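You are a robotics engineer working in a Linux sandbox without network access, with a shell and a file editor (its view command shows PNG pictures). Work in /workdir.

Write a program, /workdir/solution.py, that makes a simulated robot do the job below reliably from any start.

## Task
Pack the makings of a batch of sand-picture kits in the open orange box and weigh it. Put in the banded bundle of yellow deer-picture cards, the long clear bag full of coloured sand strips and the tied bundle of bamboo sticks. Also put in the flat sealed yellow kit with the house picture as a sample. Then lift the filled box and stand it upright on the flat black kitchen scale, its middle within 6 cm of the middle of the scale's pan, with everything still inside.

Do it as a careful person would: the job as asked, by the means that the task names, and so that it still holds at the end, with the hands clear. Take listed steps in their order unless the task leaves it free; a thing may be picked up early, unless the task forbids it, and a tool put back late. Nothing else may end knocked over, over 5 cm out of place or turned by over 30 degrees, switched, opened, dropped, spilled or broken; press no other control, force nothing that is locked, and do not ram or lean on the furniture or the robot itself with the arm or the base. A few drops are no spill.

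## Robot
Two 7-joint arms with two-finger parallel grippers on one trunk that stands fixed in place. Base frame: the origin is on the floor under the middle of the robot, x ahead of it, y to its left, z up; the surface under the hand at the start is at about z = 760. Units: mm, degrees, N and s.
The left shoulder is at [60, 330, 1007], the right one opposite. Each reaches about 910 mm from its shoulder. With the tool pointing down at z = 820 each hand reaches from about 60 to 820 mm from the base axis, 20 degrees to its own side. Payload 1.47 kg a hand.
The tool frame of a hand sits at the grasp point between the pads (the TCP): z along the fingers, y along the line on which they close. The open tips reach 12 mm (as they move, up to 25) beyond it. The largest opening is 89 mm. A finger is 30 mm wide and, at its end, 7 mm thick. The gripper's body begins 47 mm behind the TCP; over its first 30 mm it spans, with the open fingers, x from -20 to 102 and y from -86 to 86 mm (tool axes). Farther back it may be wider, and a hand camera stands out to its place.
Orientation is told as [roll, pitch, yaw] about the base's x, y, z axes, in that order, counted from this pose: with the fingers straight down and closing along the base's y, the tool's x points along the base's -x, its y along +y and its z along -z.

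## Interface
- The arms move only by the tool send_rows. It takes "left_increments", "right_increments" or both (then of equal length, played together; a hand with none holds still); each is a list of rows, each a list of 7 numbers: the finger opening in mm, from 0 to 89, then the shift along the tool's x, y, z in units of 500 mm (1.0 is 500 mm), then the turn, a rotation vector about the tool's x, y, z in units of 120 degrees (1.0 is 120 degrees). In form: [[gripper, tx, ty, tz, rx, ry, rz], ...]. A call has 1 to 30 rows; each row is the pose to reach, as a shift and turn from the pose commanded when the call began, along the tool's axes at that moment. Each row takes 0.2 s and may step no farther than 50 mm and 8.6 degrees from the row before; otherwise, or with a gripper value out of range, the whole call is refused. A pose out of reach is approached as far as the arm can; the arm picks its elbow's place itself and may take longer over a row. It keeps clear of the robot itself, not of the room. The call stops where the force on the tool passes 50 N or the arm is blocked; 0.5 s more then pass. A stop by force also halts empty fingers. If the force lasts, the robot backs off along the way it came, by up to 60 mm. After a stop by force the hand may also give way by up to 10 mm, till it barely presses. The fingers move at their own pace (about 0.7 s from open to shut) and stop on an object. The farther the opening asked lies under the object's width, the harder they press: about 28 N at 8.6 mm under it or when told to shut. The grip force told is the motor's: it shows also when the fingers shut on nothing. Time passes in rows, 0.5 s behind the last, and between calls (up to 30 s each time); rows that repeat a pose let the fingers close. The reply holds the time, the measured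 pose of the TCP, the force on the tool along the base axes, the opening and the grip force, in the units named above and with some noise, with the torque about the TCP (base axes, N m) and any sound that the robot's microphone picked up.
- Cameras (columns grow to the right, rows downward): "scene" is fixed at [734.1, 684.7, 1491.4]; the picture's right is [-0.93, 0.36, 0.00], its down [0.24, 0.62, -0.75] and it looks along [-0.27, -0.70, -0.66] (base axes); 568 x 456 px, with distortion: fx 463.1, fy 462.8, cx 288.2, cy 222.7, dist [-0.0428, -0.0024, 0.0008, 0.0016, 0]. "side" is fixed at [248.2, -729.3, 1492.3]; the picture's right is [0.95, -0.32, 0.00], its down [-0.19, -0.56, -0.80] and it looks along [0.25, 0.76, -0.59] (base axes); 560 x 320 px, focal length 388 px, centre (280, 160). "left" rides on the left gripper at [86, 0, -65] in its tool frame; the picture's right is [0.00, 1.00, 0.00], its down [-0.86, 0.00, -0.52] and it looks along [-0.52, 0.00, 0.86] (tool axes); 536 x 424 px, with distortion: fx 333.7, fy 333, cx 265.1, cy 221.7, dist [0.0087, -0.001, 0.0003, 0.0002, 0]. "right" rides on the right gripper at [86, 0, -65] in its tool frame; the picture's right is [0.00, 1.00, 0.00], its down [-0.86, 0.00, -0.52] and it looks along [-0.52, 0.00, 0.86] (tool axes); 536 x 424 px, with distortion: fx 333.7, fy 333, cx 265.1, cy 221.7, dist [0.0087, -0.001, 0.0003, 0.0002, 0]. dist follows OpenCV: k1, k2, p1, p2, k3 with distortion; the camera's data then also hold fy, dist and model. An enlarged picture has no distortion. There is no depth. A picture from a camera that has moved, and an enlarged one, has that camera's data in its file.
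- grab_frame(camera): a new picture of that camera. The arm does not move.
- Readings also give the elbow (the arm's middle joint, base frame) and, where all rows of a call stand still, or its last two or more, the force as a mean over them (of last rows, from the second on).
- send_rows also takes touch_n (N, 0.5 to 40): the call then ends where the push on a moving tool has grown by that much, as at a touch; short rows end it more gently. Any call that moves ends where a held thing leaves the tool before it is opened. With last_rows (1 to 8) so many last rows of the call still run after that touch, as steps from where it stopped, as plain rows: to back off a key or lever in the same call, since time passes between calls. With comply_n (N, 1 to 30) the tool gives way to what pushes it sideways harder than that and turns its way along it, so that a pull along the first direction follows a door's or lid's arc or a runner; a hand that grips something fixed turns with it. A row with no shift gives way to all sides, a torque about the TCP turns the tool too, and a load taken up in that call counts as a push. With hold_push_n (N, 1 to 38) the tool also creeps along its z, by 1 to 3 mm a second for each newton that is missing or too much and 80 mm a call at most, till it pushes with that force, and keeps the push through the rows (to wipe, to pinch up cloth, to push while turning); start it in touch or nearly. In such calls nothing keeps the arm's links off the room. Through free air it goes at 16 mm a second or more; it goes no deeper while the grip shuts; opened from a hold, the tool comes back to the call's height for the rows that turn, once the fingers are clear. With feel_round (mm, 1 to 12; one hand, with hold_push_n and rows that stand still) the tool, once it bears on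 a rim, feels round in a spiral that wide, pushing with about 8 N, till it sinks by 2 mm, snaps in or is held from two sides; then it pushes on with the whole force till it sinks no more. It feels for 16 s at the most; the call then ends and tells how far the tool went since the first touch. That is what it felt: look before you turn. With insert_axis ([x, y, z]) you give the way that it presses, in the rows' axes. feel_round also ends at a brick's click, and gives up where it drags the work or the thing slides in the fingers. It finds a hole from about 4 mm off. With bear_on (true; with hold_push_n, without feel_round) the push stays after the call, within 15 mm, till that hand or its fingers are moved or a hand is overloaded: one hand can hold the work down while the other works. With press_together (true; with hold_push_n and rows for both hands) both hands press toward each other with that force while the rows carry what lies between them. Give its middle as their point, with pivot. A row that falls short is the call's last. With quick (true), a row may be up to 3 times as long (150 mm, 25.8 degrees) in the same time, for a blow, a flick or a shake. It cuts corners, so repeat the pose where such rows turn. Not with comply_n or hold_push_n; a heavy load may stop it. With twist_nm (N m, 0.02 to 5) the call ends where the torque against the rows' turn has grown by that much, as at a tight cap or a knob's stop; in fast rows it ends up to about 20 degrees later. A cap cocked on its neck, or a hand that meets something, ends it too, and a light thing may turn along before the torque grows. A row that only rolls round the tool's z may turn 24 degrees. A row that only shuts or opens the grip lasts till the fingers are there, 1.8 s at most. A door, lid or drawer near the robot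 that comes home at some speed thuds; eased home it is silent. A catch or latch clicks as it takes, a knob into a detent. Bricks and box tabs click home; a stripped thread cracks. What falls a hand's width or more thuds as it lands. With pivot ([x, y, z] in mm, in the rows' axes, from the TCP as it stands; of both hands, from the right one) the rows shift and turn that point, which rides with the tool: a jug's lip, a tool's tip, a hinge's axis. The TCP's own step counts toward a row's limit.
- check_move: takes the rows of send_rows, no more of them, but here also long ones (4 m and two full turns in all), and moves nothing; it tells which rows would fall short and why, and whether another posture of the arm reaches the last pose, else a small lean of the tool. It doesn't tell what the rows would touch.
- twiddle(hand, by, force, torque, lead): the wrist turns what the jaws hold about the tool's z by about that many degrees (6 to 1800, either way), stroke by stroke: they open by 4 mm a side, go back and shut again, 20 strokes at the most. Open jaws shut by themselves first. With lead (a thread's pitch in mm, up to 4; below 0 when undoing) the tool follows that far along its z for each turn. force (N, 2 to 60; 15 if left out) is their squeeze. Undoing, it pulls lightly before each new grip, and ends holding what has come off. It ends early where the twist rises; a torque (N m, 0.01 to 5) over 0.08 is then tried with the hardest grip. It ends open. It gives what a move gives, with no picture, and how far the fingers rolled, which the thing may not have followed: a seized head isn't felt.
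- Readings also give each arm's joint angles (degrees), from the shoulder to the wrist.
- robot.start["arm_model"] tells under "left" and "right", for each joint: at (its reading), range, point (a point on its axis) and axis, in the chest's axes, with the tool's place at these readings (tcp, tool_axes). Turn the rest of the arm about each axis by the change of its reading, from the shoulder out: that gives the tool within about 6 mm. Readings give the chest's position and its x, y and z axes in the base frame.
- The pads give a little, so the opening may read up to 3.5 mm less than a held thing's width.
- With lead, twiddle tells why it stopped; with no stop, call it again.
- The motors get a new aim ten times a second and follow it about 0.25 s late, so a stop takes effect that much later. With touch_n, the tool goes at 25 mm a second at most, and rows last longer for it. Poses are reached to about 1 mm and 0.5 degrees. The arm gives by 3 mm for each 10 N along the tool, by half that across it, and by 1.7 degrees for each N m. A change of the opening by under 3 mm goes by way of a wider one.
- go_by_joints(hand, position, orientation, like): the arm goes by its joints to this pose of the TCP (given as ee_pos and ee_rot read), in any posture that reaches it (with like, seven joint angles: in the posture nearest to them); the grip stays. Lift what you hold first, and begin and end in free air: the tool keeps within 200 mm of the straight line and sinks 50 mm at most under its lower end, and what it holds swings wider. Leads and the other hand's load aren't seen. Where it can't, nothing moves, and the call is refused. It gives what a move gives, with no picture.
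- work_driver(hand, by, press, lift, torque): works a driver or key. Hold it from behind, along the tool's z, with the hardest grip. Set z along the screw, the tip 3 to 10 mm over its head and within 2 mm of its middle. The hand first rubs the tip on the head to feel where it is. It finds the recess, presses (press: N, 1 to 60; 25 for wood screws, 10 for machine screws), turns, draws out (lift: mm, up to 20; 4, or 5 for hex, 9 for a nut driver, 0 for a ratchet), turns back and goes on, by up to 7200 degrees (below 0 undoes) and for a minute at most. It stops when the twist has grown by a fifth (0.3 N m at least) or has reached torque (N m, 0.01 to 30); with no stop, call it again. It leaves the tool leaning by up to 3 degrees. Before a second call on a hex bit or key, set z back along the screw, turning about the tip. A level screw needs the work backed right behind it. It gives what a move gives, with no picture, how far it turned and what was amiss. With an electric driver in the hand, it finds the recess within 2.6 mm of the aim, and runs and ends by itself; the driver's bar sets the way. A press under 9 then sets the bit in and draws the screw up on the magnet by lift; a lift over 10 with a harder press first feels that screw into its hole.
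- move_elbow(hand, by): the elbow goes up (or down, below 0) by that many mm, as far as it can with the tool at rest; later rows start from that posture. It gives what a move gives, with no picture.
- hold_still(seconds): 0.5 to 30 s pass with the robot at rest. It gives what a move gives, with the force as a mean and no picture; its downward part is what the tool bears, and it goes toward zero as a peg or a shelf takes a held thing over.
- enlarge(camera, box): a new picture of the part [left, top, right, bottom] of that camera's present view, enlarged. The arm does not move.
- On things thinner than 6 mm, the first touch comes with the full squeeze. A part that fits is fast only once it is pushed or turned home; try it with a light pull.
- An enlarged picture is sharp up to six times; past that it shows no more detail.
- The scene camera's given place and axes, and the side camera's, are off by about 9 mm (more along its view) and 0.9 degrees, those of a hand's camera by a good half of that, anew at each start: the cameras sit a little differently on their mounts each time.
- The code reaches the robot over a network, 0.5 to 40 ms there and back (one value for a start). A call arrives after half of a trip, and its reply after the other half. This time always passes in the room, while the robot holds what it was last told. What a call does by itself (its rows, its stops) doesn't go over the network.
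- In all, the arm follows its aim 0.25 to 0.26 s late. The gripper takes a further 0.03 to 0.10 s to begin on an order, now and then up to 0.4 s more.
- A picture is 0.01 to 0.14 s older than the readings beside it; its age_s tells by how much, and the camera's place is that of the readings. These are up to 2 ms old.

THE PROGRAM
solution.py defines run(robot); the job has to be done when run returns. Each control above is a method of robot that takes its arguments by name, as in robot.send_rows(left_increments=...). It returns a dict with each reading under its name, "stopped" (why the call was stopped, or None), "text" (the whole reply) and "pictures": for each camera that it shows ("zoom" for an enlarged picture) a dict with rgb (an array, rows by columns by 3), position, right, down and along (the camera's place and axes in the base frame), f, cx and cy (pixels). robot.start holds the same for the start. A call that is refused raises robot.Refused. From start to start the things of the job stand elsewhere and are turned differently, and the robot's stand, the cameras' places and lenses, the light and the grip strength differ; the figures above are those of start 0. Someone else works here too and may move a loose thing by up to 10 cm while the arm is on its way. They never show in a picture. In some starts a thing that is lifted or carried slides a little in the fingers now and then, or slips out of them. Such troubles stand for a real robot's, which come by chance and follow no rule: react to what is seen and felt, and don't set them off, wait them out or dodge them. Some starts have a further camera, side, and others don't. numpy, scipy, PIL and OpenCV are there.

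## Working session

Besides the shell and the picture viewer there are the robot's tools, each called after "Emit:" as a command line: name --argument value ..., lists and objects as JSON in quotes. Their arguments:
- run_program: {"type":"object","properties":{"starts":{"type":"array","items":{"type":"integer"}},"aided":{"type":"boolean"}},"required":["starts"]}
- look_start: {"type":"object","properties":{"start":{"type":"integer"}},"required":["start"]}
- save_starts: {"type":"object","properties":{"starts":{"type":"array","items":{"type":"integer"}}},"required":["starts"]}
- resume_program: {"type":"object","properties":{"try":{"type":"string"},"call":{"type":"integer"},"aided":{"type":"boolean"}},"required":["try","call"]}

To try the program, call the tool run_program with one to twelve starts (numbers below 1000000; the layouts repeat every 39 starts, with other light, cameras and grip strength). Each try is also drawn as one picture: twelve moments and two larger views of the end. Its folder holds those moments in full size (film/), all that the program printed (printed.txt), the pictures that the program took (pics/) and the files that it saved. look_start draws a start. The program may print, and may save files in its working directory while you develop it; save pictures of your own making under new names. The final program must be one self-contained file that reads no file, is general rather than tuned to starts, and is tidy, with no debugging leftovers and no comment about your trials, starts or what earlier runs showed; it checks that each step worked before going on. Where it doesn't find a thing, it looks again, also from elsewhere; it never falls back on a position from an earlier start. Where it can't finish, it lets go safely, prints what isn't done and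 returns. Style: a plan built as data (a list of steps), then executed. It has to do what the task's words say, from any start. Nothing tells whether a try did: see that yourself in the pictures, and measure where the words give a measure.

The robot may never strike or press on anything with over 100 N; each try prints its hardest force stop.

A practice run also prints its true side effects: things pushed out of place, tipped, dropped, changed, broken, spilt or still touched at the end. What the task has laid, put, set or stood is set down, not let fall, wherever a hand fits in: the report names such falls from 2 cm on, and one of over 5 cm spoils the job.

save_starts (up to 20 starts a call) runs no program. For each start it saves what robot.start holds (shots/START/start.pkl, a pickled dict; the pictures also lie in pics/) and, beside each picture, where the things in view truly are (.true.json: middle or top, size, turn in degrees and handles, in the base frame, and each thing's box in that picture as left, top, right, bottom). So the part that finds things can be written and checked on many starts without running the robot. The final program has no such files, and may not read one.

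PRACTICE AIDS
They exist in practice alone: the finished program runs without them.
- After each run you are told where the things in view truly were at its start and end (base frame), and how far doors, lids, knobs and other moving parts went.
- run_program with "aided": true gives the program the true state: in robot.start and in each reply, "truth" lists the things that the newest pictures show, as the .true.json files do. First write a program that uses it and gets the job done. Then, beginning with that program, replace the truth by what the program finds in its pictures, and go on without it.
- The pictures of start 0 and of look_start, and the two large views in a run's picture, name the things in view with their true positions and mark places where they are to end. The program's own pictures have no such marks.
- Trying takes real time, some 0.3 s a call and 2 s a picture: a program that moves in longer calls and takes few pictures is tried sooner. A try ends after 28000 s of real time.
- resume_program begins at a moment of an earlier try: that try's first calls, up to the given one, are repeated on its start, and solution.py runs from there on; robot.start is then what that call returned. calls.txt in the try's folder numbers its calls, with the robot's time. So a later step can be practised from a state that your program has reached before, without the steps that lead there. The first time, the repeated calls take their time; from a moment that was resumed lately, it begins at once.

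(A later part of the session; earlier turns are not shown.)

```bash
cd /workdir && cat src/b_planning.py src/c_motion.py
```

```text
# ---------------------------------------------------------------- planning grasps and places

ENOUGH, AMPLE = 2.0, 10.0                # the least clearance to go by, and one beyond which more is worth little
CARRY = TABLE + SIZE["box"][2] + 25.0    # underside of a thing on its way over the rim
HANDY = np.array([540.0, 0.0])           # where both hands work with ease
BOX_LIFT, BOX_PROP = 70.0, 9.0           # held by one wall the box droops; the hand rolls against that
BOX_OPENING = 34.0


class Thing:
    """A thing with its own frame; pose and size describe it as it lies, with z the axis that points up."""

    def __init__(self, name, frame):
        self.name, self.frame = name, frame
        axes = frame[:3, :3]
        up = int(np.argmax(np.abs(axes[2])))
        length, width = sorted({0, 1, 2} - {up}, key=lambda axis: -SIZE[name][axis])
        x, z = axes[:, length], axes[:, up] * np.sign(axes[2, up])
        if name == "sticks" and up != 2:
            z = unit([0, 0, 1] - x * x[2])
        self.pose = frame.copy()
        self.pose[:3, :3] = np.column_stack([x, np.cross(z, x), z])
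        self.size = SIZE[name][[length, width, up]]
        self.middle = frame[:3, 3]
        half_height = np.abs(self.pose[2, :3]) @ self.size / 2
        self.bottom, self.top = self.middle[2] - half_height, self.middle[2] + half_height
        self.round = self.size[0] == self.size[1]
        self.too_wide = self.size[1] > WIDEST

    @property
    def outline(self):
        if not self.round:
            return outline(self.size)
        ring = apply(turn("z", np.arange(0, 360, 30)), np.array([[0.5, 0, -0.5], [0.5, 0, 0.5]]) * self.size)
        return ring.reshape(-1, 3)

    def moved(self, motion):
        return Thing(self.name, motion @ self.frame)

    def lies_over(self, box):
        return np.all(np.abs((inv(box.pose) @ self.pose)[:2, 3]) < BOX_INSIDE)

    def lies_in(self, box):
        return self.lies_over(box) and self.middle[2] < box.top - 20

    def gap_to(self, other, poses):
        """The level distance between this thing, were it at these poses, and another."""
        tall = [1, 1, 30]
        return np.minimum(block_gap(poses, self.outline, other.pose, other.size * tall),
                          block_gap(other.pose, other.outline, poses, self.size * tall))


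@dataclass
class Grasp:
    hand: str
    tool: np.ndarray     # the tool's pose in the thing's pose
    width: float         # what the jaws close on
    score: float = 0.0

    @property
    def opening(self):
        return min(WIDEST, self.width + 20)

    @property
    def release(self):
        return min(WIDEST, self.width + 8)


def worth(margin):
    return np.minimum(margin, AMPLE) + 0.1 * np.clip(margin - AMPLE, 0, 15) + 2 * np.minimum(margin - 6, 0)


def best_of(parts, ranges, count=3000):
    """Search for a good clearance together with a reward: the parameters, their score and clearance."""
    def score(p):
        margin, reward = parts(p)
        return worth(margin) + reward

    p, value = search(score, ranges, count)
    return p[None], value, parts(p[None])[0][0]


def grasp_family(thing, flip):
    """The ways to hold a thing from above: width, parameter ranges and a map from those to tool poses.

    The parameters are the turn round the thing, the pitch, the shift along it and the grip's depth.
    """
    if thing.too_wide:
        width = KIT_STRIP_SIZE[1]
        height = KIT_SLAB + tip_reach(width) - thing.size[2] / 2
        tool = shift(*KIT_STRIP, height) @ turn("z", flip) @ DOWN
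        return width, [(0, 0)] * 4, lambda p: np.tile(tool, (len(p), 1, 1))
    width, deepest = thing.size[1], min(38.0, thing.size[2] - 3.0)

    def tools(p):
        pitch = np.radians(p[:, 1])
        height = thing.size[2] / 2 - p[:, 3] + tip_reach(width - 3) * np.cos(pitch) + 16 * np.abs(np.sin(pitch))
        return turn("z", flip + p[:, 0]) @ shift(p[:, 2] + 10 * np.sin(pitch), 0, height) @ turn("y", p[:, 1]) @ DOWN

    swing, along = (90.0, 0.0) if thing.round else (0.0, thing.size[0] * 0.2)
    return width, [(-swing, swing), (-40, 40), (-along, along), (min(24.0, deepest - 5), deepest)], tools


def raised(tool, underside):
    """Tool poses lifted so far that a thing with its underside at this height clears the rim."""
    return shift(z=max(CARRY - underside, 20.0)) @ tool


def arm_margin(hand, tool, underside):
    return np.minimum(comfort(hand, tool), comfort(hand, raised(tool, underside)) + 8)


def pick_margin(hand, tool, opening, thing, box, others):
    """Least clearance of the hand at these tool poses, and of the arm to its limits."""
    points = hand_points(opening)
    margin = wall_gap(tool, points, box.pose) if thing.lies_in(box) else block_gap(tool, points, box.pose, box.size)
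    above_table = list(coordinates(tool, points, shift(z=TABLE)))[2]
    margin = np.minimum(margin, (above_table + np.where(points[:, 2] > 0, 8, -8)).min(-1))
    for other in others:
        if distance(other.pose, thing.pose) < 280:
            margin = np.minimum(margin, block_gap(tool, points, other.pose, other.size) + 3)
    return np.minimum(margin + 1, arm_margin(hand, tool, thing.bottom))


def place_ranges(thing):
    """A place is given by x, y and turn in the box, and by a slight lean for where reach is short."""
    lean = 0.0 if thing.size[2] > 35 else 12.0
    return [(-half, half) for half in (*BOX_INSIDE, 180.0, lean, lean)]


def place_poses(p, thing, box, base):
    """Poses in the box with the thing's lowest corner on the base, or on the floor if there is none."""
    lean = turn("x", p[:, 3]) @ turn("y", p[:, 4])
    height = np.abs(lean[:, 2, :3]) @ thing.size / 2
    level = base.top if base else box.bottom + BOX_FLOOR
    return box.pose @ shift(p[:, 0], p[:, 1], level + height - box.middle[2]) @ turn("z", p[:, 2]) @ lean


def place_score(grasp, p, thing, box, contents, base):
    """Least clearance when laying the thing down this way, and a small reward for doing it neatly."""
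    poses = place_poses(p, thing, box, base)
    tool, points = poses @ grasp.tool, hand_points(grasp.release)
    level = base.top if base else box.bottom
    margin = np.minimum(wall_gap(tool, points, box.pose), wall_gap(poses, thing.outline, box.pose))
    room, neat = np.full(len(p), 30.0), -0.7 * np.hypot(p[:, 3], p[:, 4])
    for other in contents:
        if other is base:
            off = np.abs((inv(other.pose) @ poses)[:, :2, 3])
            margin = np.minimum(margin, (other.size[:2] / 2 - off).min(-1) - 5)
            neat = neat + 0.1 * min(level - box.bottom, 50)
        elif other.top > level + 2:
            room = np.minimum(room, thing.gap_to(other, poses))
            margin = np.minimum(margin, block_gap(tool, points, other.pose, other.size) + 3)
    margin = np.minimum(np.minimum(margin, room + 2), arm_margin(grasp.hand, tool, level))
    if thing.size[1] > 60:
        neat = neat - 0.03 * np.hypot(p[:, 0], p[:, 1])
    return margin, neat + 0.05 * room


def bases_for(thing, box, contents):
    """What a thing may be laid on: the floor, and for a flat thing also the things already in."""
    low = [other for other in contents if other.top + thing.size[2] < box.top - 10]
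    flat = [other for other in low if other.size[2] < 35 and slant(other.pose) < 10]
    return [None] + (flat + [other for other in low if other not in flat and not other.round] if thing.size[2] < 35 else [])


def can_pick(hand, thing, flip, box, others):
    width, ranges, tools = grasp_family(thing, flip)
    opening = Grasp(hand, None, width).opening
    return search(lambda p: pick_margin(hand, thing.pose @ tools(p), opening, thing, box, others), ranges, 400, 4)[1] > ENOUGH


def plan_grasps(hands, thing, box, contents, others):
    """Grasps, best first, with which the thing can both be taken up and be laid in the box."""
    found = []
    for hand, flip in product(hands, (0.0, 180.0)):
        if not can_pick(hand, thing, flip, box, others):
            continue
        width, ranges, tools = grasp_family(thing, flip)
        for base in bases_for(thing, box, contents):
            def parts(p):
                grasp = Grasp(hand, tools(p), width)
                margin, neat = place_score(grasp, p[:, 4:], thing, box, contents, base)
                margin = np.minimum(margin, pick_margin(hand, thing.pose @ grasp.tool, grasp.opening, thing, box, others))
                return margin, neat - 0.04 * np.abs(p[:, 1]) - 0.1 * np.abs(p[:, 2]) + 0.3 * p[:, 3]

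            p, score, margin = best_of(parts, ranges + place_ranges(thing))
            if margin > ENOUGH:
                found.append(Grasp(hand, tools(p)[0], width, score + 0.005 * SIDE[hand] * thing.middle[1]))
    return sorted(found, key=lambda grasp: -grasp.score)


def plan_place(thing, grasp, box, contents):
    """Where in the box to lay a held thing: its pose there, or None if there is no room."""
    found = []
    for base in bases_for(thing, box, contents):
        p, score, margin = best_of(lambda p: place_score(grasp, p, thing, box, contents, base), place_ranges(thing))
        if margin > 0:
            found.append((score, place_poses(p, thing, box, base)[0]))
    return max(found, key=lambda place: place[0])[1] if found else None


def plan_slide(thing, others, reach, wish):
    """A shift over the table that takes a thing clear of others and, by the weight wish, to where it is handy.

    It never leads away from the handy middle, since the rim of the workspace is not known to be free.
    """
    def away(p):
        return np.linalg.norm(thing.middle[:2] + p - HANDY, axis=-1) - np.linalg.norm(thing.middle[:2] - HANDY)

    def score(p):
        value = -wish * away(p) - 0.1 * np.linalg.norm(p, axis=-1) - np.maximum(away(p) - 15, 0)
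        for other in others:
            start, half, end = (thing.gap_to(other, shift(*(share * p).T) @ thing.pose) for share in (0, 0.5, 1))
            value = value + np.minimum(end - 32, 0) + 5 * np.minimum(half - np.minimum(start, 10), 0)
        return value

    return search(score, [(-reach, reach)] * 2, 1000, 5)[0]


def plan_fingertip(thing, slide, box, others):
    """A hand and its pose, with shut fingers on top of a thing, from which it can draw the thing along."""
    found = []
    for hand in HANDS:
        def tools(p):
            return (thing.pose @ shift(p[:, 0], p[:, 1], thing.size[2] / 2) @ turn("z", p[:, 2]) @ turn("y", p[:, 3])
                    @ DOWN @ shift(z=-tip_reach(0.0)))

        def parts(p):
            margin = np.minimum(pick_margin(hand, tools(p), 0.0, thing, box, others), comfort(hand, shift(*slide) @ tools(p)))
            return margin, -0.1 * np.abs(p[:, [0, 1, 3]]).sum(-1)

        p, score, margin = best_of(parts, [(-half, half) for half in (*thing.size[:2] * 0.25, 180, 25)], 1000)
        if margin > ENOUGH:
            found.append((score, hand, tools(p)[0]))
    return max(found, key=lambda option: option[0])[1:] if found else (None, None)


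def way_to_scale(box, scale, way_round):
    """Stations for the carried box: lifted, drawn in from what stands behind it, turned, over the pan and on it."""
    end = scale.pose @ shift(PAN_OFFSET + 8, 0, (scale.size[2] + box.size[2]) / 2) @ turn("z", 90 + way_round)
    level = TABLE + box.size[2] / 2 + BOX_LIFT
    lifted = shift(*box.middle[:2], level) @ turn("z", heading(box.pose))
    over = shift(z=level - end[2, 3]) @ end
    if distance(lifted, over) < 90:
        return [lifted, over, end]
    near = min(lifted[0, 3], over[0, 3]) - 35
    drawn = shift(min(near - lifted[0, 3], -45)) @ lifted
    turned = shift(near - over[0, 3], 0.4 * (lifted[1, 3] - over[1, 3])) @ over
    return [lifted, drawn, turned, over, end]


def through(stations, step):
    """Poses along the straight ways from each station to the next."""
    return [pose for start, end in zip(stations, stations[1:]) for pose in straight(start, end, step)]


def propped(tool):
    """A grip on the box's wall, rolled about the rim so as to raise the box's far side."""
    out = turn("x", -BOX_PROP * np.sign(tool[..., 1, 3])) @ tool
    out[..., :3, 3] = tool[..., :3, 3]
    return out


def plan_box_grasps(box, ways, others):
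    """Grips on a long wall, best first, each with one of the ways along which it can take the box."""
    found = []
    for hand, wall, flip, way in product(HANDS, (0, 180), (0, 180), ways):
        def tools(p):
            return (turn("z", wall) @ shift(p[:, 0], (box.size[1] - BOX_LIP) / 2, box.size[2] / 2 - 12)
                    @ turn("z", flip) @ turn("y", p[:, 1]) @ DOWN)

        def parts(p):
            tool = tools(p)
            held = propped(tool) if len(way) > 1 else tool
            margins = [comfort(hand, shift(z=lift) @ box.pose @ tool) for lift in (0, 70)]
            margins += [comfort(hand, pose @ held) for pose in passed]
            margins += [block_gap(box.pose @ tool, hand_points(BOX_OPENING), other.pose, other.size) + 6 for other in others]
            return np.min(margins, axis=0), -0.15 * np.abs(p[:, 0]) - 0.08 * np.abs(p[:, 1])

        passed = way + through(way, 50)[::4]
        p, score, margin = best_of(parts, [(-45, 45), (-30, 30)], 300)
        if margin > ENOUGH:
            found.append((Grasp(hand, tools(p)[0], BOX_LIP, score - 0.03 * angle_between(box.pose, way[-1])), way))
    return sorted(found, key=lambda option: -option[0].score)
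# ---------------------------------------------------------------- moving the arms

SAFE = TABLE + 165.0     # at this height of the TCP an empty hand clears everything on the table
AT_EASE = [-29, -20, 0, 120, 0, 80, -149]


def split(tool):
    """A tool's orientation as a twist about the vertical, then a tilt (rotation vector) from straight down."""
    upright = tool @ DOWN
    x, y, z, w = Rotation.from_matrix(upright[:3, :3]).as_quat()
    twist = np.degrees(2 * np.arctan2(z, w))
    return twist, Rotation.from_matrix((turn("z", -twist) @ upright)[:3, :3]).as_rotvec(degrees=True)


def bearing(hand, tool):
    x, y, _ = tool[:3, 3] - SHOULDER[hand]
    return np.degrees(np.arctan2(y, x))


def eased(count):
    """Fractions of a way, with a gentle start and end; no step is longer than 1 / count."""
    steps = np.array([0.3, 0.7] + [1.0] * max(count - 2, 0) + [0.7, 0.3])
    return np.cumsum(steps) / steps.sum()


def straight(start, end, step):
    """Poses along the straight way between two poses that differ little in orientation."""
    rotvec = Rotation.from_matrix(end[:3, :3] @ start[:3, :3].T).as_rotvec(degrees=True)
    count = int(np.ceil(max(distance(start, end) / step, np.linalg.norm(rotvec) / 5)))
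    poses = []
    for share in eased(count):
        pose = spin(rotvec * share) @ start
        pose[:3, 3] = start[:3, 3] + share * (end[:3, 3] - start[:3, 3])
        poses.append(pose)
    return poses


def sweep(hand, start, end, step=40.0, swing=6.5, roll=None):
    """Poses along a way through free air that turns the wrist the way round that its last joint allows."""
    (twist0, tilt0), (twist1, tilt1) = split(start), split(end)
    middle0 = bearing(hand, start) + (0.0 if roll is None else SIDE[hand] * roll) + 180
    middle1 = bearing(hand, end) + 180
    twist0, twist1 = middle0 + wrap(twist0 - middle0), middle1 + wrap(twist1 - middle1)
    swung = np.hypot(twist1 - twist0, np.linalg.norm(tilt1 - tilt0))
    poses = []
    for share in eased(int(np.ceil(max(distance(start, end) / step, swung / swing)))):
        pose = turn("z", twist0 + share * (twist1 - twist0)) @ spin(tilt0 + share * (tilt1 - tilt0)) @ DOWN
        pose[:3, 3] = start[:3, 3] + share * (end[:3, 3] - start[:3, 3])
        short = np.clip(15 - arm_margins(hand, pose)[0], 0, 400 * min(share, 1 - share))
        pose[:3, 3] -= short * unit((pose[:3, 3] - SHOULDER[hand]) * [1, 1, 0])
        poses.append(pose)
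    return poses


def chain(hand, tools, **pace):
    """Poses along a way through several tool poses."""
    return [pose for start, end in zip(tools, tools[1:]) for pose in sweep(hand, start, end, **pace)]


def within_steps(start, poses):
    """The same way, with poses put in wherever a step would be too long for one row."""
    out = []
    for pose in poses:
        if distance(start, pose) > 46 or angle_between(start, pose) > 8:
            out += straight(start, pose, 40)
        else:
            out.append(pose)
        start = pose
    return out


class Arms:
    """Moves in the base frame, on top of the robot's rows."""

    def __init__(self, robot):
        self.robot = robot
        self.readings = dict(robot.start)
        self.jaws = {hand: WIDEST for hand in HANDS}

    def pose(self, hand):
        roll, pitch, yaw = self.readings[hand + "_ee_rot"]
        return shift(*self.readings[hand + "_ee_pos"]) @ turn("z", yaw) @ turn("y", pitch) @ turn("x", roll) @ DOWN

    def width(self, hand):
        return self.readings[hand + "_grip_width"]

    def parts(self, hand):
        """The hand and the forearm as convex parts in the base frame; the fingers come first."""
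        tool = self.pose(hand)
        joints = [apply(tool, np.array([[0, 0, -WRIST_TO_TCP]]))[0], self.readings[hand + "_elbow"]]
        forearm = np.vstack([corners(np.full(3, 130.0)) + joint for joint in joints])
        return [apply(tool, part) for part in hand_parts(self.width(hand))] + [forearm]

    def squeezes(self, hand):
        return self.readings[hand + "_finger_force"] > 8 and self.width(hand) > 3

    def rows(self, hand, poses):
        steps = inv(self.pose(hand)) @ np.array(poses)
        turns = Rotation.from_matrix(steps[:, :3, :3]).as_rotvec(degrees=True)
        rows = np.column_stack([np.full(len(steps), self.jaws[hand]), steps[:, :3, 3] / 500, turns / 120])
        return {hand + "_increments": rows.tolist()}

    def send(self, **arguments):
        reply = self.robot.send_rows(**arguments)
        self.readings.update(reply)
        return reply["stopped"]

    def follow(self, hand, poses, **options):
        """Run through poses; gives the reason if the robot stopped on the way."""
        while poses:
            here = self.pose(hand)
            poses = within_steps(here, poses)
            count = next((i for i, pose in enumerate(poses) if i == 30 or angle_between(here, pose) > 170), len(poses))
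            stopped = self.send(**self.rows(hand, poses[:count]), **options)
            if stopped:
                return stopped
            poses = poses[count:]
        return None

    def run(self, hand, poses, **options):
        """Run through poses, all the way."""
        stopped = self.follow(hand, poses, **options)
        if stopped:
            raise Trouble(f"the {hand} arm {stopped}")
        if distance(self.pose(hand), poses[-1]) > 8 or angle_between(self.pose(hand), poses[-1]) > 5:
            raise Trouble(f"the {hand} arm fell short")

    def way(self, hand, goal, height=SAFE, **pace):
        """From here to a pose in free air: straight up to the given height if need be, then across."""
        here = self.pose(hand)
        above = shift(z=max(0.0, height - here[2, 3])) @ here
        rise = straight(here, above, 30) if distance(here, above) > 3 else []
        return rise + sweep(hand, above, goal, roll=self.readings[hand + "_joint angles"][6], **pace)

    def can_follow(self, hand, poses):
        picked = np.unique(np.linspace(0, len(poses) - 1, 30).round().astype(int))
        try:
            reply = self.robot.check_move(**self.rows(hand, [poses[i] for i in picked]))
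        except self.robot.Refused:
            return False
        return "would fall short" not in reply["text"]

    def rise(self, hand):
        """Draw an empty hand straight up out of whatever it is in; it opens with its next move."""
        here = self.pose(hand)
        if here[2, 3] < SAFE - 25:
            self.follow(hand, straight(here, shift(z=SAFE - here[2, 3]) @ here, 16))
        self.jaws[hand] = WIDEST

    def go(self, hand, goal):
        """Take an empty hand to a pose in free air."""
        if abs(self.readings[hand + "_joint angles"][2]) > 75:
            self.park(hand)
        if distance(self.pose(hand), goal) > 3 or angle_between(self.pose(hand), goal) > 2:
            self.run(hand, self.way(hand, goal))

    def park(self, hand):
        """Take an empty hand aside, with its elbow up."""
        position, yaw = [330.0, SIDE[hand] * 480, 1080.0], SIDE[hand] * 60
        goal = shift(*position) @ turn("z", yaw) @ DOWN
        if self.pose(hand)[2, 3] < TABLE + 260:
            self.follow(hand, self.way(hand, goal))
        if distance(self.pose(hand), goal) > 5 or abs(self.readings[hand + "_joint angles"][2]) > 40:
            try:
                self.readings.update(self.robot.go_by_joints(hand=hand, position=position, orientation=[0, 0, yaw], like=AT_EASE))
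            except self.robot.Refused:
                self.follow(hand, self.way(hand, goal))

    def feel(self, hand, goal, force, step=5.0):
        """Move straight towards a pose and stop at a touch; tells whether there was one."""
        return self.follow(hand, straight(self.pose(hand), goal, step), touch_n=force)

    def lower(self, hand, goal, beyond, force):
        """Let a hand down to a pose, or by beyond past it, until it touches; gives its height over that pose."""
        touched = self.pose(hand)[2, 3] > goal[2, 3] + 10 and self.feel(hand, shift(z=8) @ goal, force + 0.5)
        if not touched:
            self.feel(hand, shift(z=-beyond) @ goal, force, 2.0)
        return self.pose(hand)[2, 3] - goal[2, 3]

    def grip(self, hand, opening):
        self.jaws[hand] = float(np.clip(opening, 0, WIDEST))
        return self.send(**{hand + "_increments": [[self.jaws[hand], 0, 0, 0, 0, 0, 0]] * 4})
```

```bash
cd /workdir && cat src/g_job.py
```

```text
# ---------------------------------------------------------------- the job

class Job:
    """The actions of the plan. Each one checks its work, and raises Trouble where that did not come off."""

    def __init__(self, robot):
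        self.robot = robot
        self.arms = Arms(robot)
        self.scout = Scout(robot, self.arms)
        self.finished = set()
        self.load = None         # for what is held: its name, and the tool's poses where it was taken and above

    def is_done(self, step):
        return step.thing in self.scout.packed if step.action == "pack" else step in self.finished

    def attempt(self, step):
        for _ in range(ATTEMPTS):
            try:
                getattr(self, step.action)(step.thing)
                self.finished.add(step)
                print("Done:", step.words)
                return
            except (Trouble, self.robot.Refused) as trouble:
                print(f"Trying to {step.words}: {trouble}")
                self.let_go()
                if isinstance(trouble, Impasse) or not all(map(self.is_done, step.needs)):
                    return

    def let_go(self):
        """Set down whatever is held where it was taken from, and draw both hands up."""
        arms = self.arms
        for hand in HANDS:
            if self.load and arms.squeezes(hand):
                name, home, above = self.load
                if distance(arms.pose(hand), home) > 5:
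                    arms.follow(hand, arms.way(hand, above, above[2, 3], step=24, swing=5))
                    arms.lower(hand, home, 6, 7.0 if name == "box" else 2.5)
                arms.grip(hand, arms.width(hand) + 12)
            arms.rise(hand)
        if self.load:
            self.scout.forget(self.load[0])
        self.load = None

    def survey(self, _):
        self.scout.survey()

    # ---- packing

    def pack(self, name):
        scout = self.scout
        if name not in scout.things:
            scout.find(name)
            if name in scout.packed:
                return
        thing = scout.things[name]
        grasps = self.grasps(HANDS, thing)
        hand = grasps[0].hand if grasps else nearer_hand(thing.middle)
        view = scout.look_into_box(hand)
        scout.shown = {item: area_in_box(view, item) for item in ITEMS}
        watched = scout.post(other_hand(hand))
        twist = split(thing.pose @ grasps[0].tool)[0] if grasps else None
        view = scout.inspect(hand, name, 310, twist)
        scout.notice(view, [item for item in ITEMS if item != name and item not in scout.packed])
        thing = scout.things[name]
        grasp, place = self.choose_grasp(hand, thing)
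        self.take(thing, grasp)
        scout.put_in_box(self.lay_in(thing, grasp, place, watched))
        self.check_inside(hand, name)

    def grasps(self, hands, thing):
        scout = self.scout
        if "box" not in scout.things:
            scout.find("box")
        return plan_grasps(hands, thing, scout.things["box"], scout.contents(), scout.others(thing.name))

    def over(self, thing, grasp, place):
        """The tool pose that holds the thing above its place, clear of the rim."""
        return raised(place @ grasp.tool, place[2, 3] - np.abs(place[2, :3]) @ thing.size / 2)

    def choose_grasp(self, hand, thing):
        """A grasp and a place in the box between which the arm can go."""
        arms, scout = self.arms, self.scout
        for grasp in self.grasps([hand], thing):
            place = plan_place(thing, grasp, scout.things["box"], scout.contents())
            if place is not None:
                tool = thing.pose @ grasp.tool
                top = raised(tool, thing.bottom)
                tools = [top, tool, top, self.over(thing, grasp, place), place @ grasp.tool]
                if arms.can_follow(hand, arms.way(hand, top) + chain(hand, tools)):
                    return grasp, place
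        if not self.grasps([other_hand(hand)], thing):
            self.make_room(thing)
        raise Trouble(f"the {hand} hand had no way with the {thing.name}")

    def take(self, thing, grasp):
        """Close the hand on a thing, after a last look from just above it."""
        arms, hand = self.arms, grasp.hand
        tool = thing.pose @ grasp.tool
        top = raised(tool, thing.bottom)
        hover = thing.pose @ shift(z=min(thing.size[2], 38) + 20) @ grasp.tool

        def approach():
            arms.jaws[hand] = grasp.opening
            above = shift(z=max(top[2, 3] - hover[2, 3], 10)) @ hover
            arms.run(hand, arms.way(hand, above) + straight(above, hover, 22))

        approach()
        if not self.scout.stays_put(hand, thing):
            arms.rise(hand)
            self.scout.inspect(hand, thing.name, 310, split(tool)[0])
            seen = self.scout.things[thing.name]
            if distance(seen.pose, thing.pose) > 3 or not thing.round and abs(wrap(heading(seen.pose) - heading(thing.pose), 180)) > 2.5:
                raise Trouble(f"the {thing.name} has moved")
            approach()
        self.load = thing.name, tool, top
        if thing.too_wide:
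            self.land_on_slab(thing, grasp)
        elif arms.feel(hand, tool, 3.0) and distance(arms.pose(hand), tool) > 5:
            raise Trouble(f"the fingers met something beside the {thing.name}")
        arms.grip(hand, grasp.width - 16)
        if not arms.squeezes(hand) or abs(arms.width(hand) - grasp.width + 2) > 5:
            raise Trouble(f"the fingers did not close on the {thing.name} as they should")

    def land_on_slab(self, thing, grasp):
        """Feel for the kit's face with the open fingertips, and rise so that they only graze it when shut."""
        arms, hand = self.arms, grasp.hand
        growth = tip_reach(grasp.width) - tip_reach(grasp.opening)
        tool = thing.pose @ grasp.tool
        arms.feel(hand, tool @ shift(z=-4), 3.0)
        if not arms.feel(hand, tool @ shift(z=growth + 8), 2.5, 1.0):
            raise Trouble("the fingertips did not come down on the kit")
        deeper = (inv(tool) @ arms.pose(hand))[2, 3] - growth
        arms.run(hand, [tool @ shift(z=deeper)] * 2)

    def carry(self, hand, poses):
        """Move with the load, and make sure that it is still there."""
        stopped = self.arms.follow(hand, poses)
        self.check_load(hand)
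        if stopped or distance(self.arms.pose(hand), poses[-1]) > 8:
            raise Trouble(f"the {hand} arm {stopped or 'fell short'}")

    def check_load(self, hand):
        if not self.arms.squeezes(hand):
            name, home, _ = self.load
            self.scout.forget(name, self.arms.pose(hand) @ inv(home) @ self.scout.last[name])
            raise Trouble(f"the {name} slipped out of the fingers")

    def lay_in(self, thing, grasp, place, watched):
        """Carry the held thing over the rim, let it down until it rests, and leave it there; gives it as it lies."""
        arms, scout, hand = self.arms, self.scout, grasp.hand
        top = self.load[2]
        lift = straight(arms.pose(hand), top, 20)
        self.carry(hand, lift + sweep(hand, top, self.over(thing, grasp, place), 30, 6))
        for _ in range(5):
            before, watched = watched, scout.picture(other_hand(hand))
            if not scout.box_has_moved(before, watched):
                spare = place[2, 3] - thing.size[2] / 2 - scout.things["box"].bottom
                high = arms.lower(hand, place @ grasp.tool, spare + 4, 2.5)
                self.check_load(hand)
                if high < 25:
                    break
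            place = plan_place(thing, grasp, scout.things["box"], scout.contents())
            if place is None:
                raise Trouble(f"there is no way in for the {thing.name}")
            self.carry(hand, arms.way(hand, self.over(thing, grasp, place), top[2, 3], step=28, swing=5.5))
        else:
            raise Trouble(f"the {thing.name} found no rest in the box")
        arms.grip(hand, grasp.release)
        self.load = None
        arms.rise(hand)
        return thing.moved(shift(*place[:2, 3], place[2, 3] + high) @ turn("z", heading(place)) @ inv(thing.pose))

    def check_inside(self, hand, name):
        scout = self.scout
        frame = scout.packed.pop(name)
        view = scout.look_into_box(hand)
        thing = Thing(name, scout.last["box"] @ frame)
        share = patch(view, colour_mask(view, name), thing.pose @ shift(z=thing.size[2] / 2), thing.size[:2] * 0.35)
        if share is not None and share > 0.25:
            scout.put_in_box(thing)
        else:
            scout.find(name)
        if name not in scout.packed:
            raise Trouble(f"the {name} did not stay in the box")

    def make_room(self, thing):
        """Draw the box nearer if the thing can be taken but not laid in; else draw the thing into the open."""
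        scout = self.scout
        box, others = scout.things["box"], scout.others(thing.name)
        if not any(can_pick(hand, thing, flip, box, others) for hand, flip in product(HANDS, (0, 180))):
            slide = plan_slide(thing, others + [box], 60, 0.15)
            hand, tool = plan_fingertip(thing, slide, box, others)
            if hand and np.linalg.norm(slide) > 8:
                return self.draw_along(hand, tool, thing, slide)
        self.draw_box()

    def draw_along(self, hand, tool, thing, slide):
        """Press a fingertip on a thing and slide it over the table; it lags behind the finger."""
        arms = self.arms
        self.scout.post(other_hand(hand))
        top = raised(tool, thing.bottom)
        arms.jaws[hand] = 0.0
        arms.run(hand, arms.way(hand, top) + straight(top, shift(z=25) @ tool, 22))
        if abs(arms.lower(hand, tool, 8, 3.0)) < 7:
            arms.follow(hand, straight(arms.pose(hand), shift(*1.3 * slide) @ arms.pose(hand), 5), hold_push_n=5)
        arms.rise(hand)

    # ---- moving the box

    def draw_box(self):
        """Slide the box over the table to where it is handier."""
        scout = self.scout
        box = scout.things["box"]
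        slide = plan_slide(box, scout.others("box"), 110, 0.5)
        if np.linalg.norm(slide) < 12 or not self.move_box([[shift(*slide) @ box.pose]]):
            raise Impasse("there is no room to work in")

    def move_box(self, ways):
        """Take the box by a wall along one of the ways and leave it at the end; tells whether any was open."""
        arms, scout = self.arms, self.scout
        box = scout.things["box"]
        watchers = {}
        for grasp, way in plan_box_grasps(box, ways, scout.contents())[:6]:
            hand, tool = grasp.hand, box.pose @ grasp.tool
            if hand not in watchers:
                watchers = {hand: scout.post(other_hand(hand))}
            hover = shift(z=70) @ tool
            held = propped(grasp.tool) if len(way) > 1 else grasp.tool
            tools = [pose @ held for pose in through([box.pose] + way, 40)]
            if arms.can_follow(hand, arms.way(hand, hover) + straight(hover, tool, 40) + tools):
                break
        else:
            return False
        arms.jaws[hand] = BOX_OPENING
        arms.run(hand, arms.way(hand, hover))
        if scout.box_has_moved(watchers[hand], scout.picture(other_hand(hand))):
            raise Trouble("the box has moved")
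        self.load = "box", tool, shift(z=BOX_LIFT) @ tool
        if arms.feel(hand, tool, 3.0) and distance(arms.pose(hand), tool) > 5:
            raise Trouble("the fingers met something at the box's wall")
        arms.grip(hand, 0)
        if not arms.squeezes(hand) or arms.width(hand) > BOX_LIP + 6:
            raise Trouble("the fingers did not close on the box's wall")
        self.carry(hand, straight(arms.pose(hand), way[0] @ held, 9))
        if len(way) > 1:
            self.carry(hand, [pose @ held for pose in through(way[:-1], 20)])
            high = arms.lower(hand, way[-1] @ held, 6, 7.0)
            self.check_load(hand)
            if high > 12:
                raise Trouble("the box came down on something")
        arms.grip(hand, BOX_OPENING)
        self.load = None
        scout.put(Thing("box", way[-1]))
        arms.run(hand, straight(arms.pose(hand), shift(z=75) @ arms.pose(hand), 14))
        arms.rise(hand)
        return True

    # ---- weighing

    def stands_on_pan(self):
        box, scale = self.scout.things["box"], self.scout.things["scale"]
        pan = scale.pose @ shift(PAN_OFFSET)
        return slant(box.frame) < 3 and abs(box.bottom - scale.top) < 8 and np.linalg.norm(box.middle[:2] - pan[:2, 3]) < 35

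    def look_at_scale(self):
        """Look at the scale from the side of its display, which the box leaves free."""
        scout = self.scout
        scale = scout.things["scale"]
        covered = scale.gap_to(scout.things["box"], scale.pose) < -5
        for side in (0,) if covered else (0, 70, -70):
            view = scout.look_at(nearer_hand(scale.middle), scale.middle, 440, None, 18, heading(scale.pose) + side)
            seen = scout.sight(view, "scale", 0.55)
            if seen:
                return scout.record(seen)
        if not covered:
            scout.forget("scale")
            scout.find("scale")

    def weigh(self, _):
        scout = self.scout
        if "scale" not in scout.things:
            scout.find("scale")
        hand = nearer_hand(scout.things["scale"].middle)
        scout.look_into_box(hand)
        self.look_at_scale()
        if not self.stands_on_pan():
            box, scale = scout.things["box"], scout.things["scale"]
            if slant(box.frame) > 25:
                raise Impasse("the box has fallen over")
            if not self.move_box([way_to_scale(box, scale, way_round) for way_round in (0, 180)]):
                self.draw_box()
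                raise Trouble("no hand could take the box to the scale from where it stood")
            scout.look_into_box(hand)
            self.look_at_scale()
            if not self.stands_on_pan():
                raise Trouble("the box does not stand on the middle of the pan")
        self.check_nothing_left_out(hand)

    def check_nothing_left_out(self, hand):
        scout = self.scout
        view = scout.look_at(hand, (*(scout.things["box"].middle[:2] + HANDY) / 2, TABLE), 560)
        for name in ITEMS:
            pose, whole, _ = spot(view, name)
            if whole > 0.8:
                scout.record(Thing(name, pose))
                raise Trouble(f"the {name} lies outside the box")


def run(robot):
    job = Job(robot)
    for _ in range(ROUNDS):
        for step in PLAN:
            if not job.is_done(step) and all(map(job.is_done, step.needs)):
                job.attempt(step)
    for hand in HANDS:
        job.arms.park(hand)
    for step in PLAN:
        if not job.is_done(step):
            print("Not done:", step.words)
```

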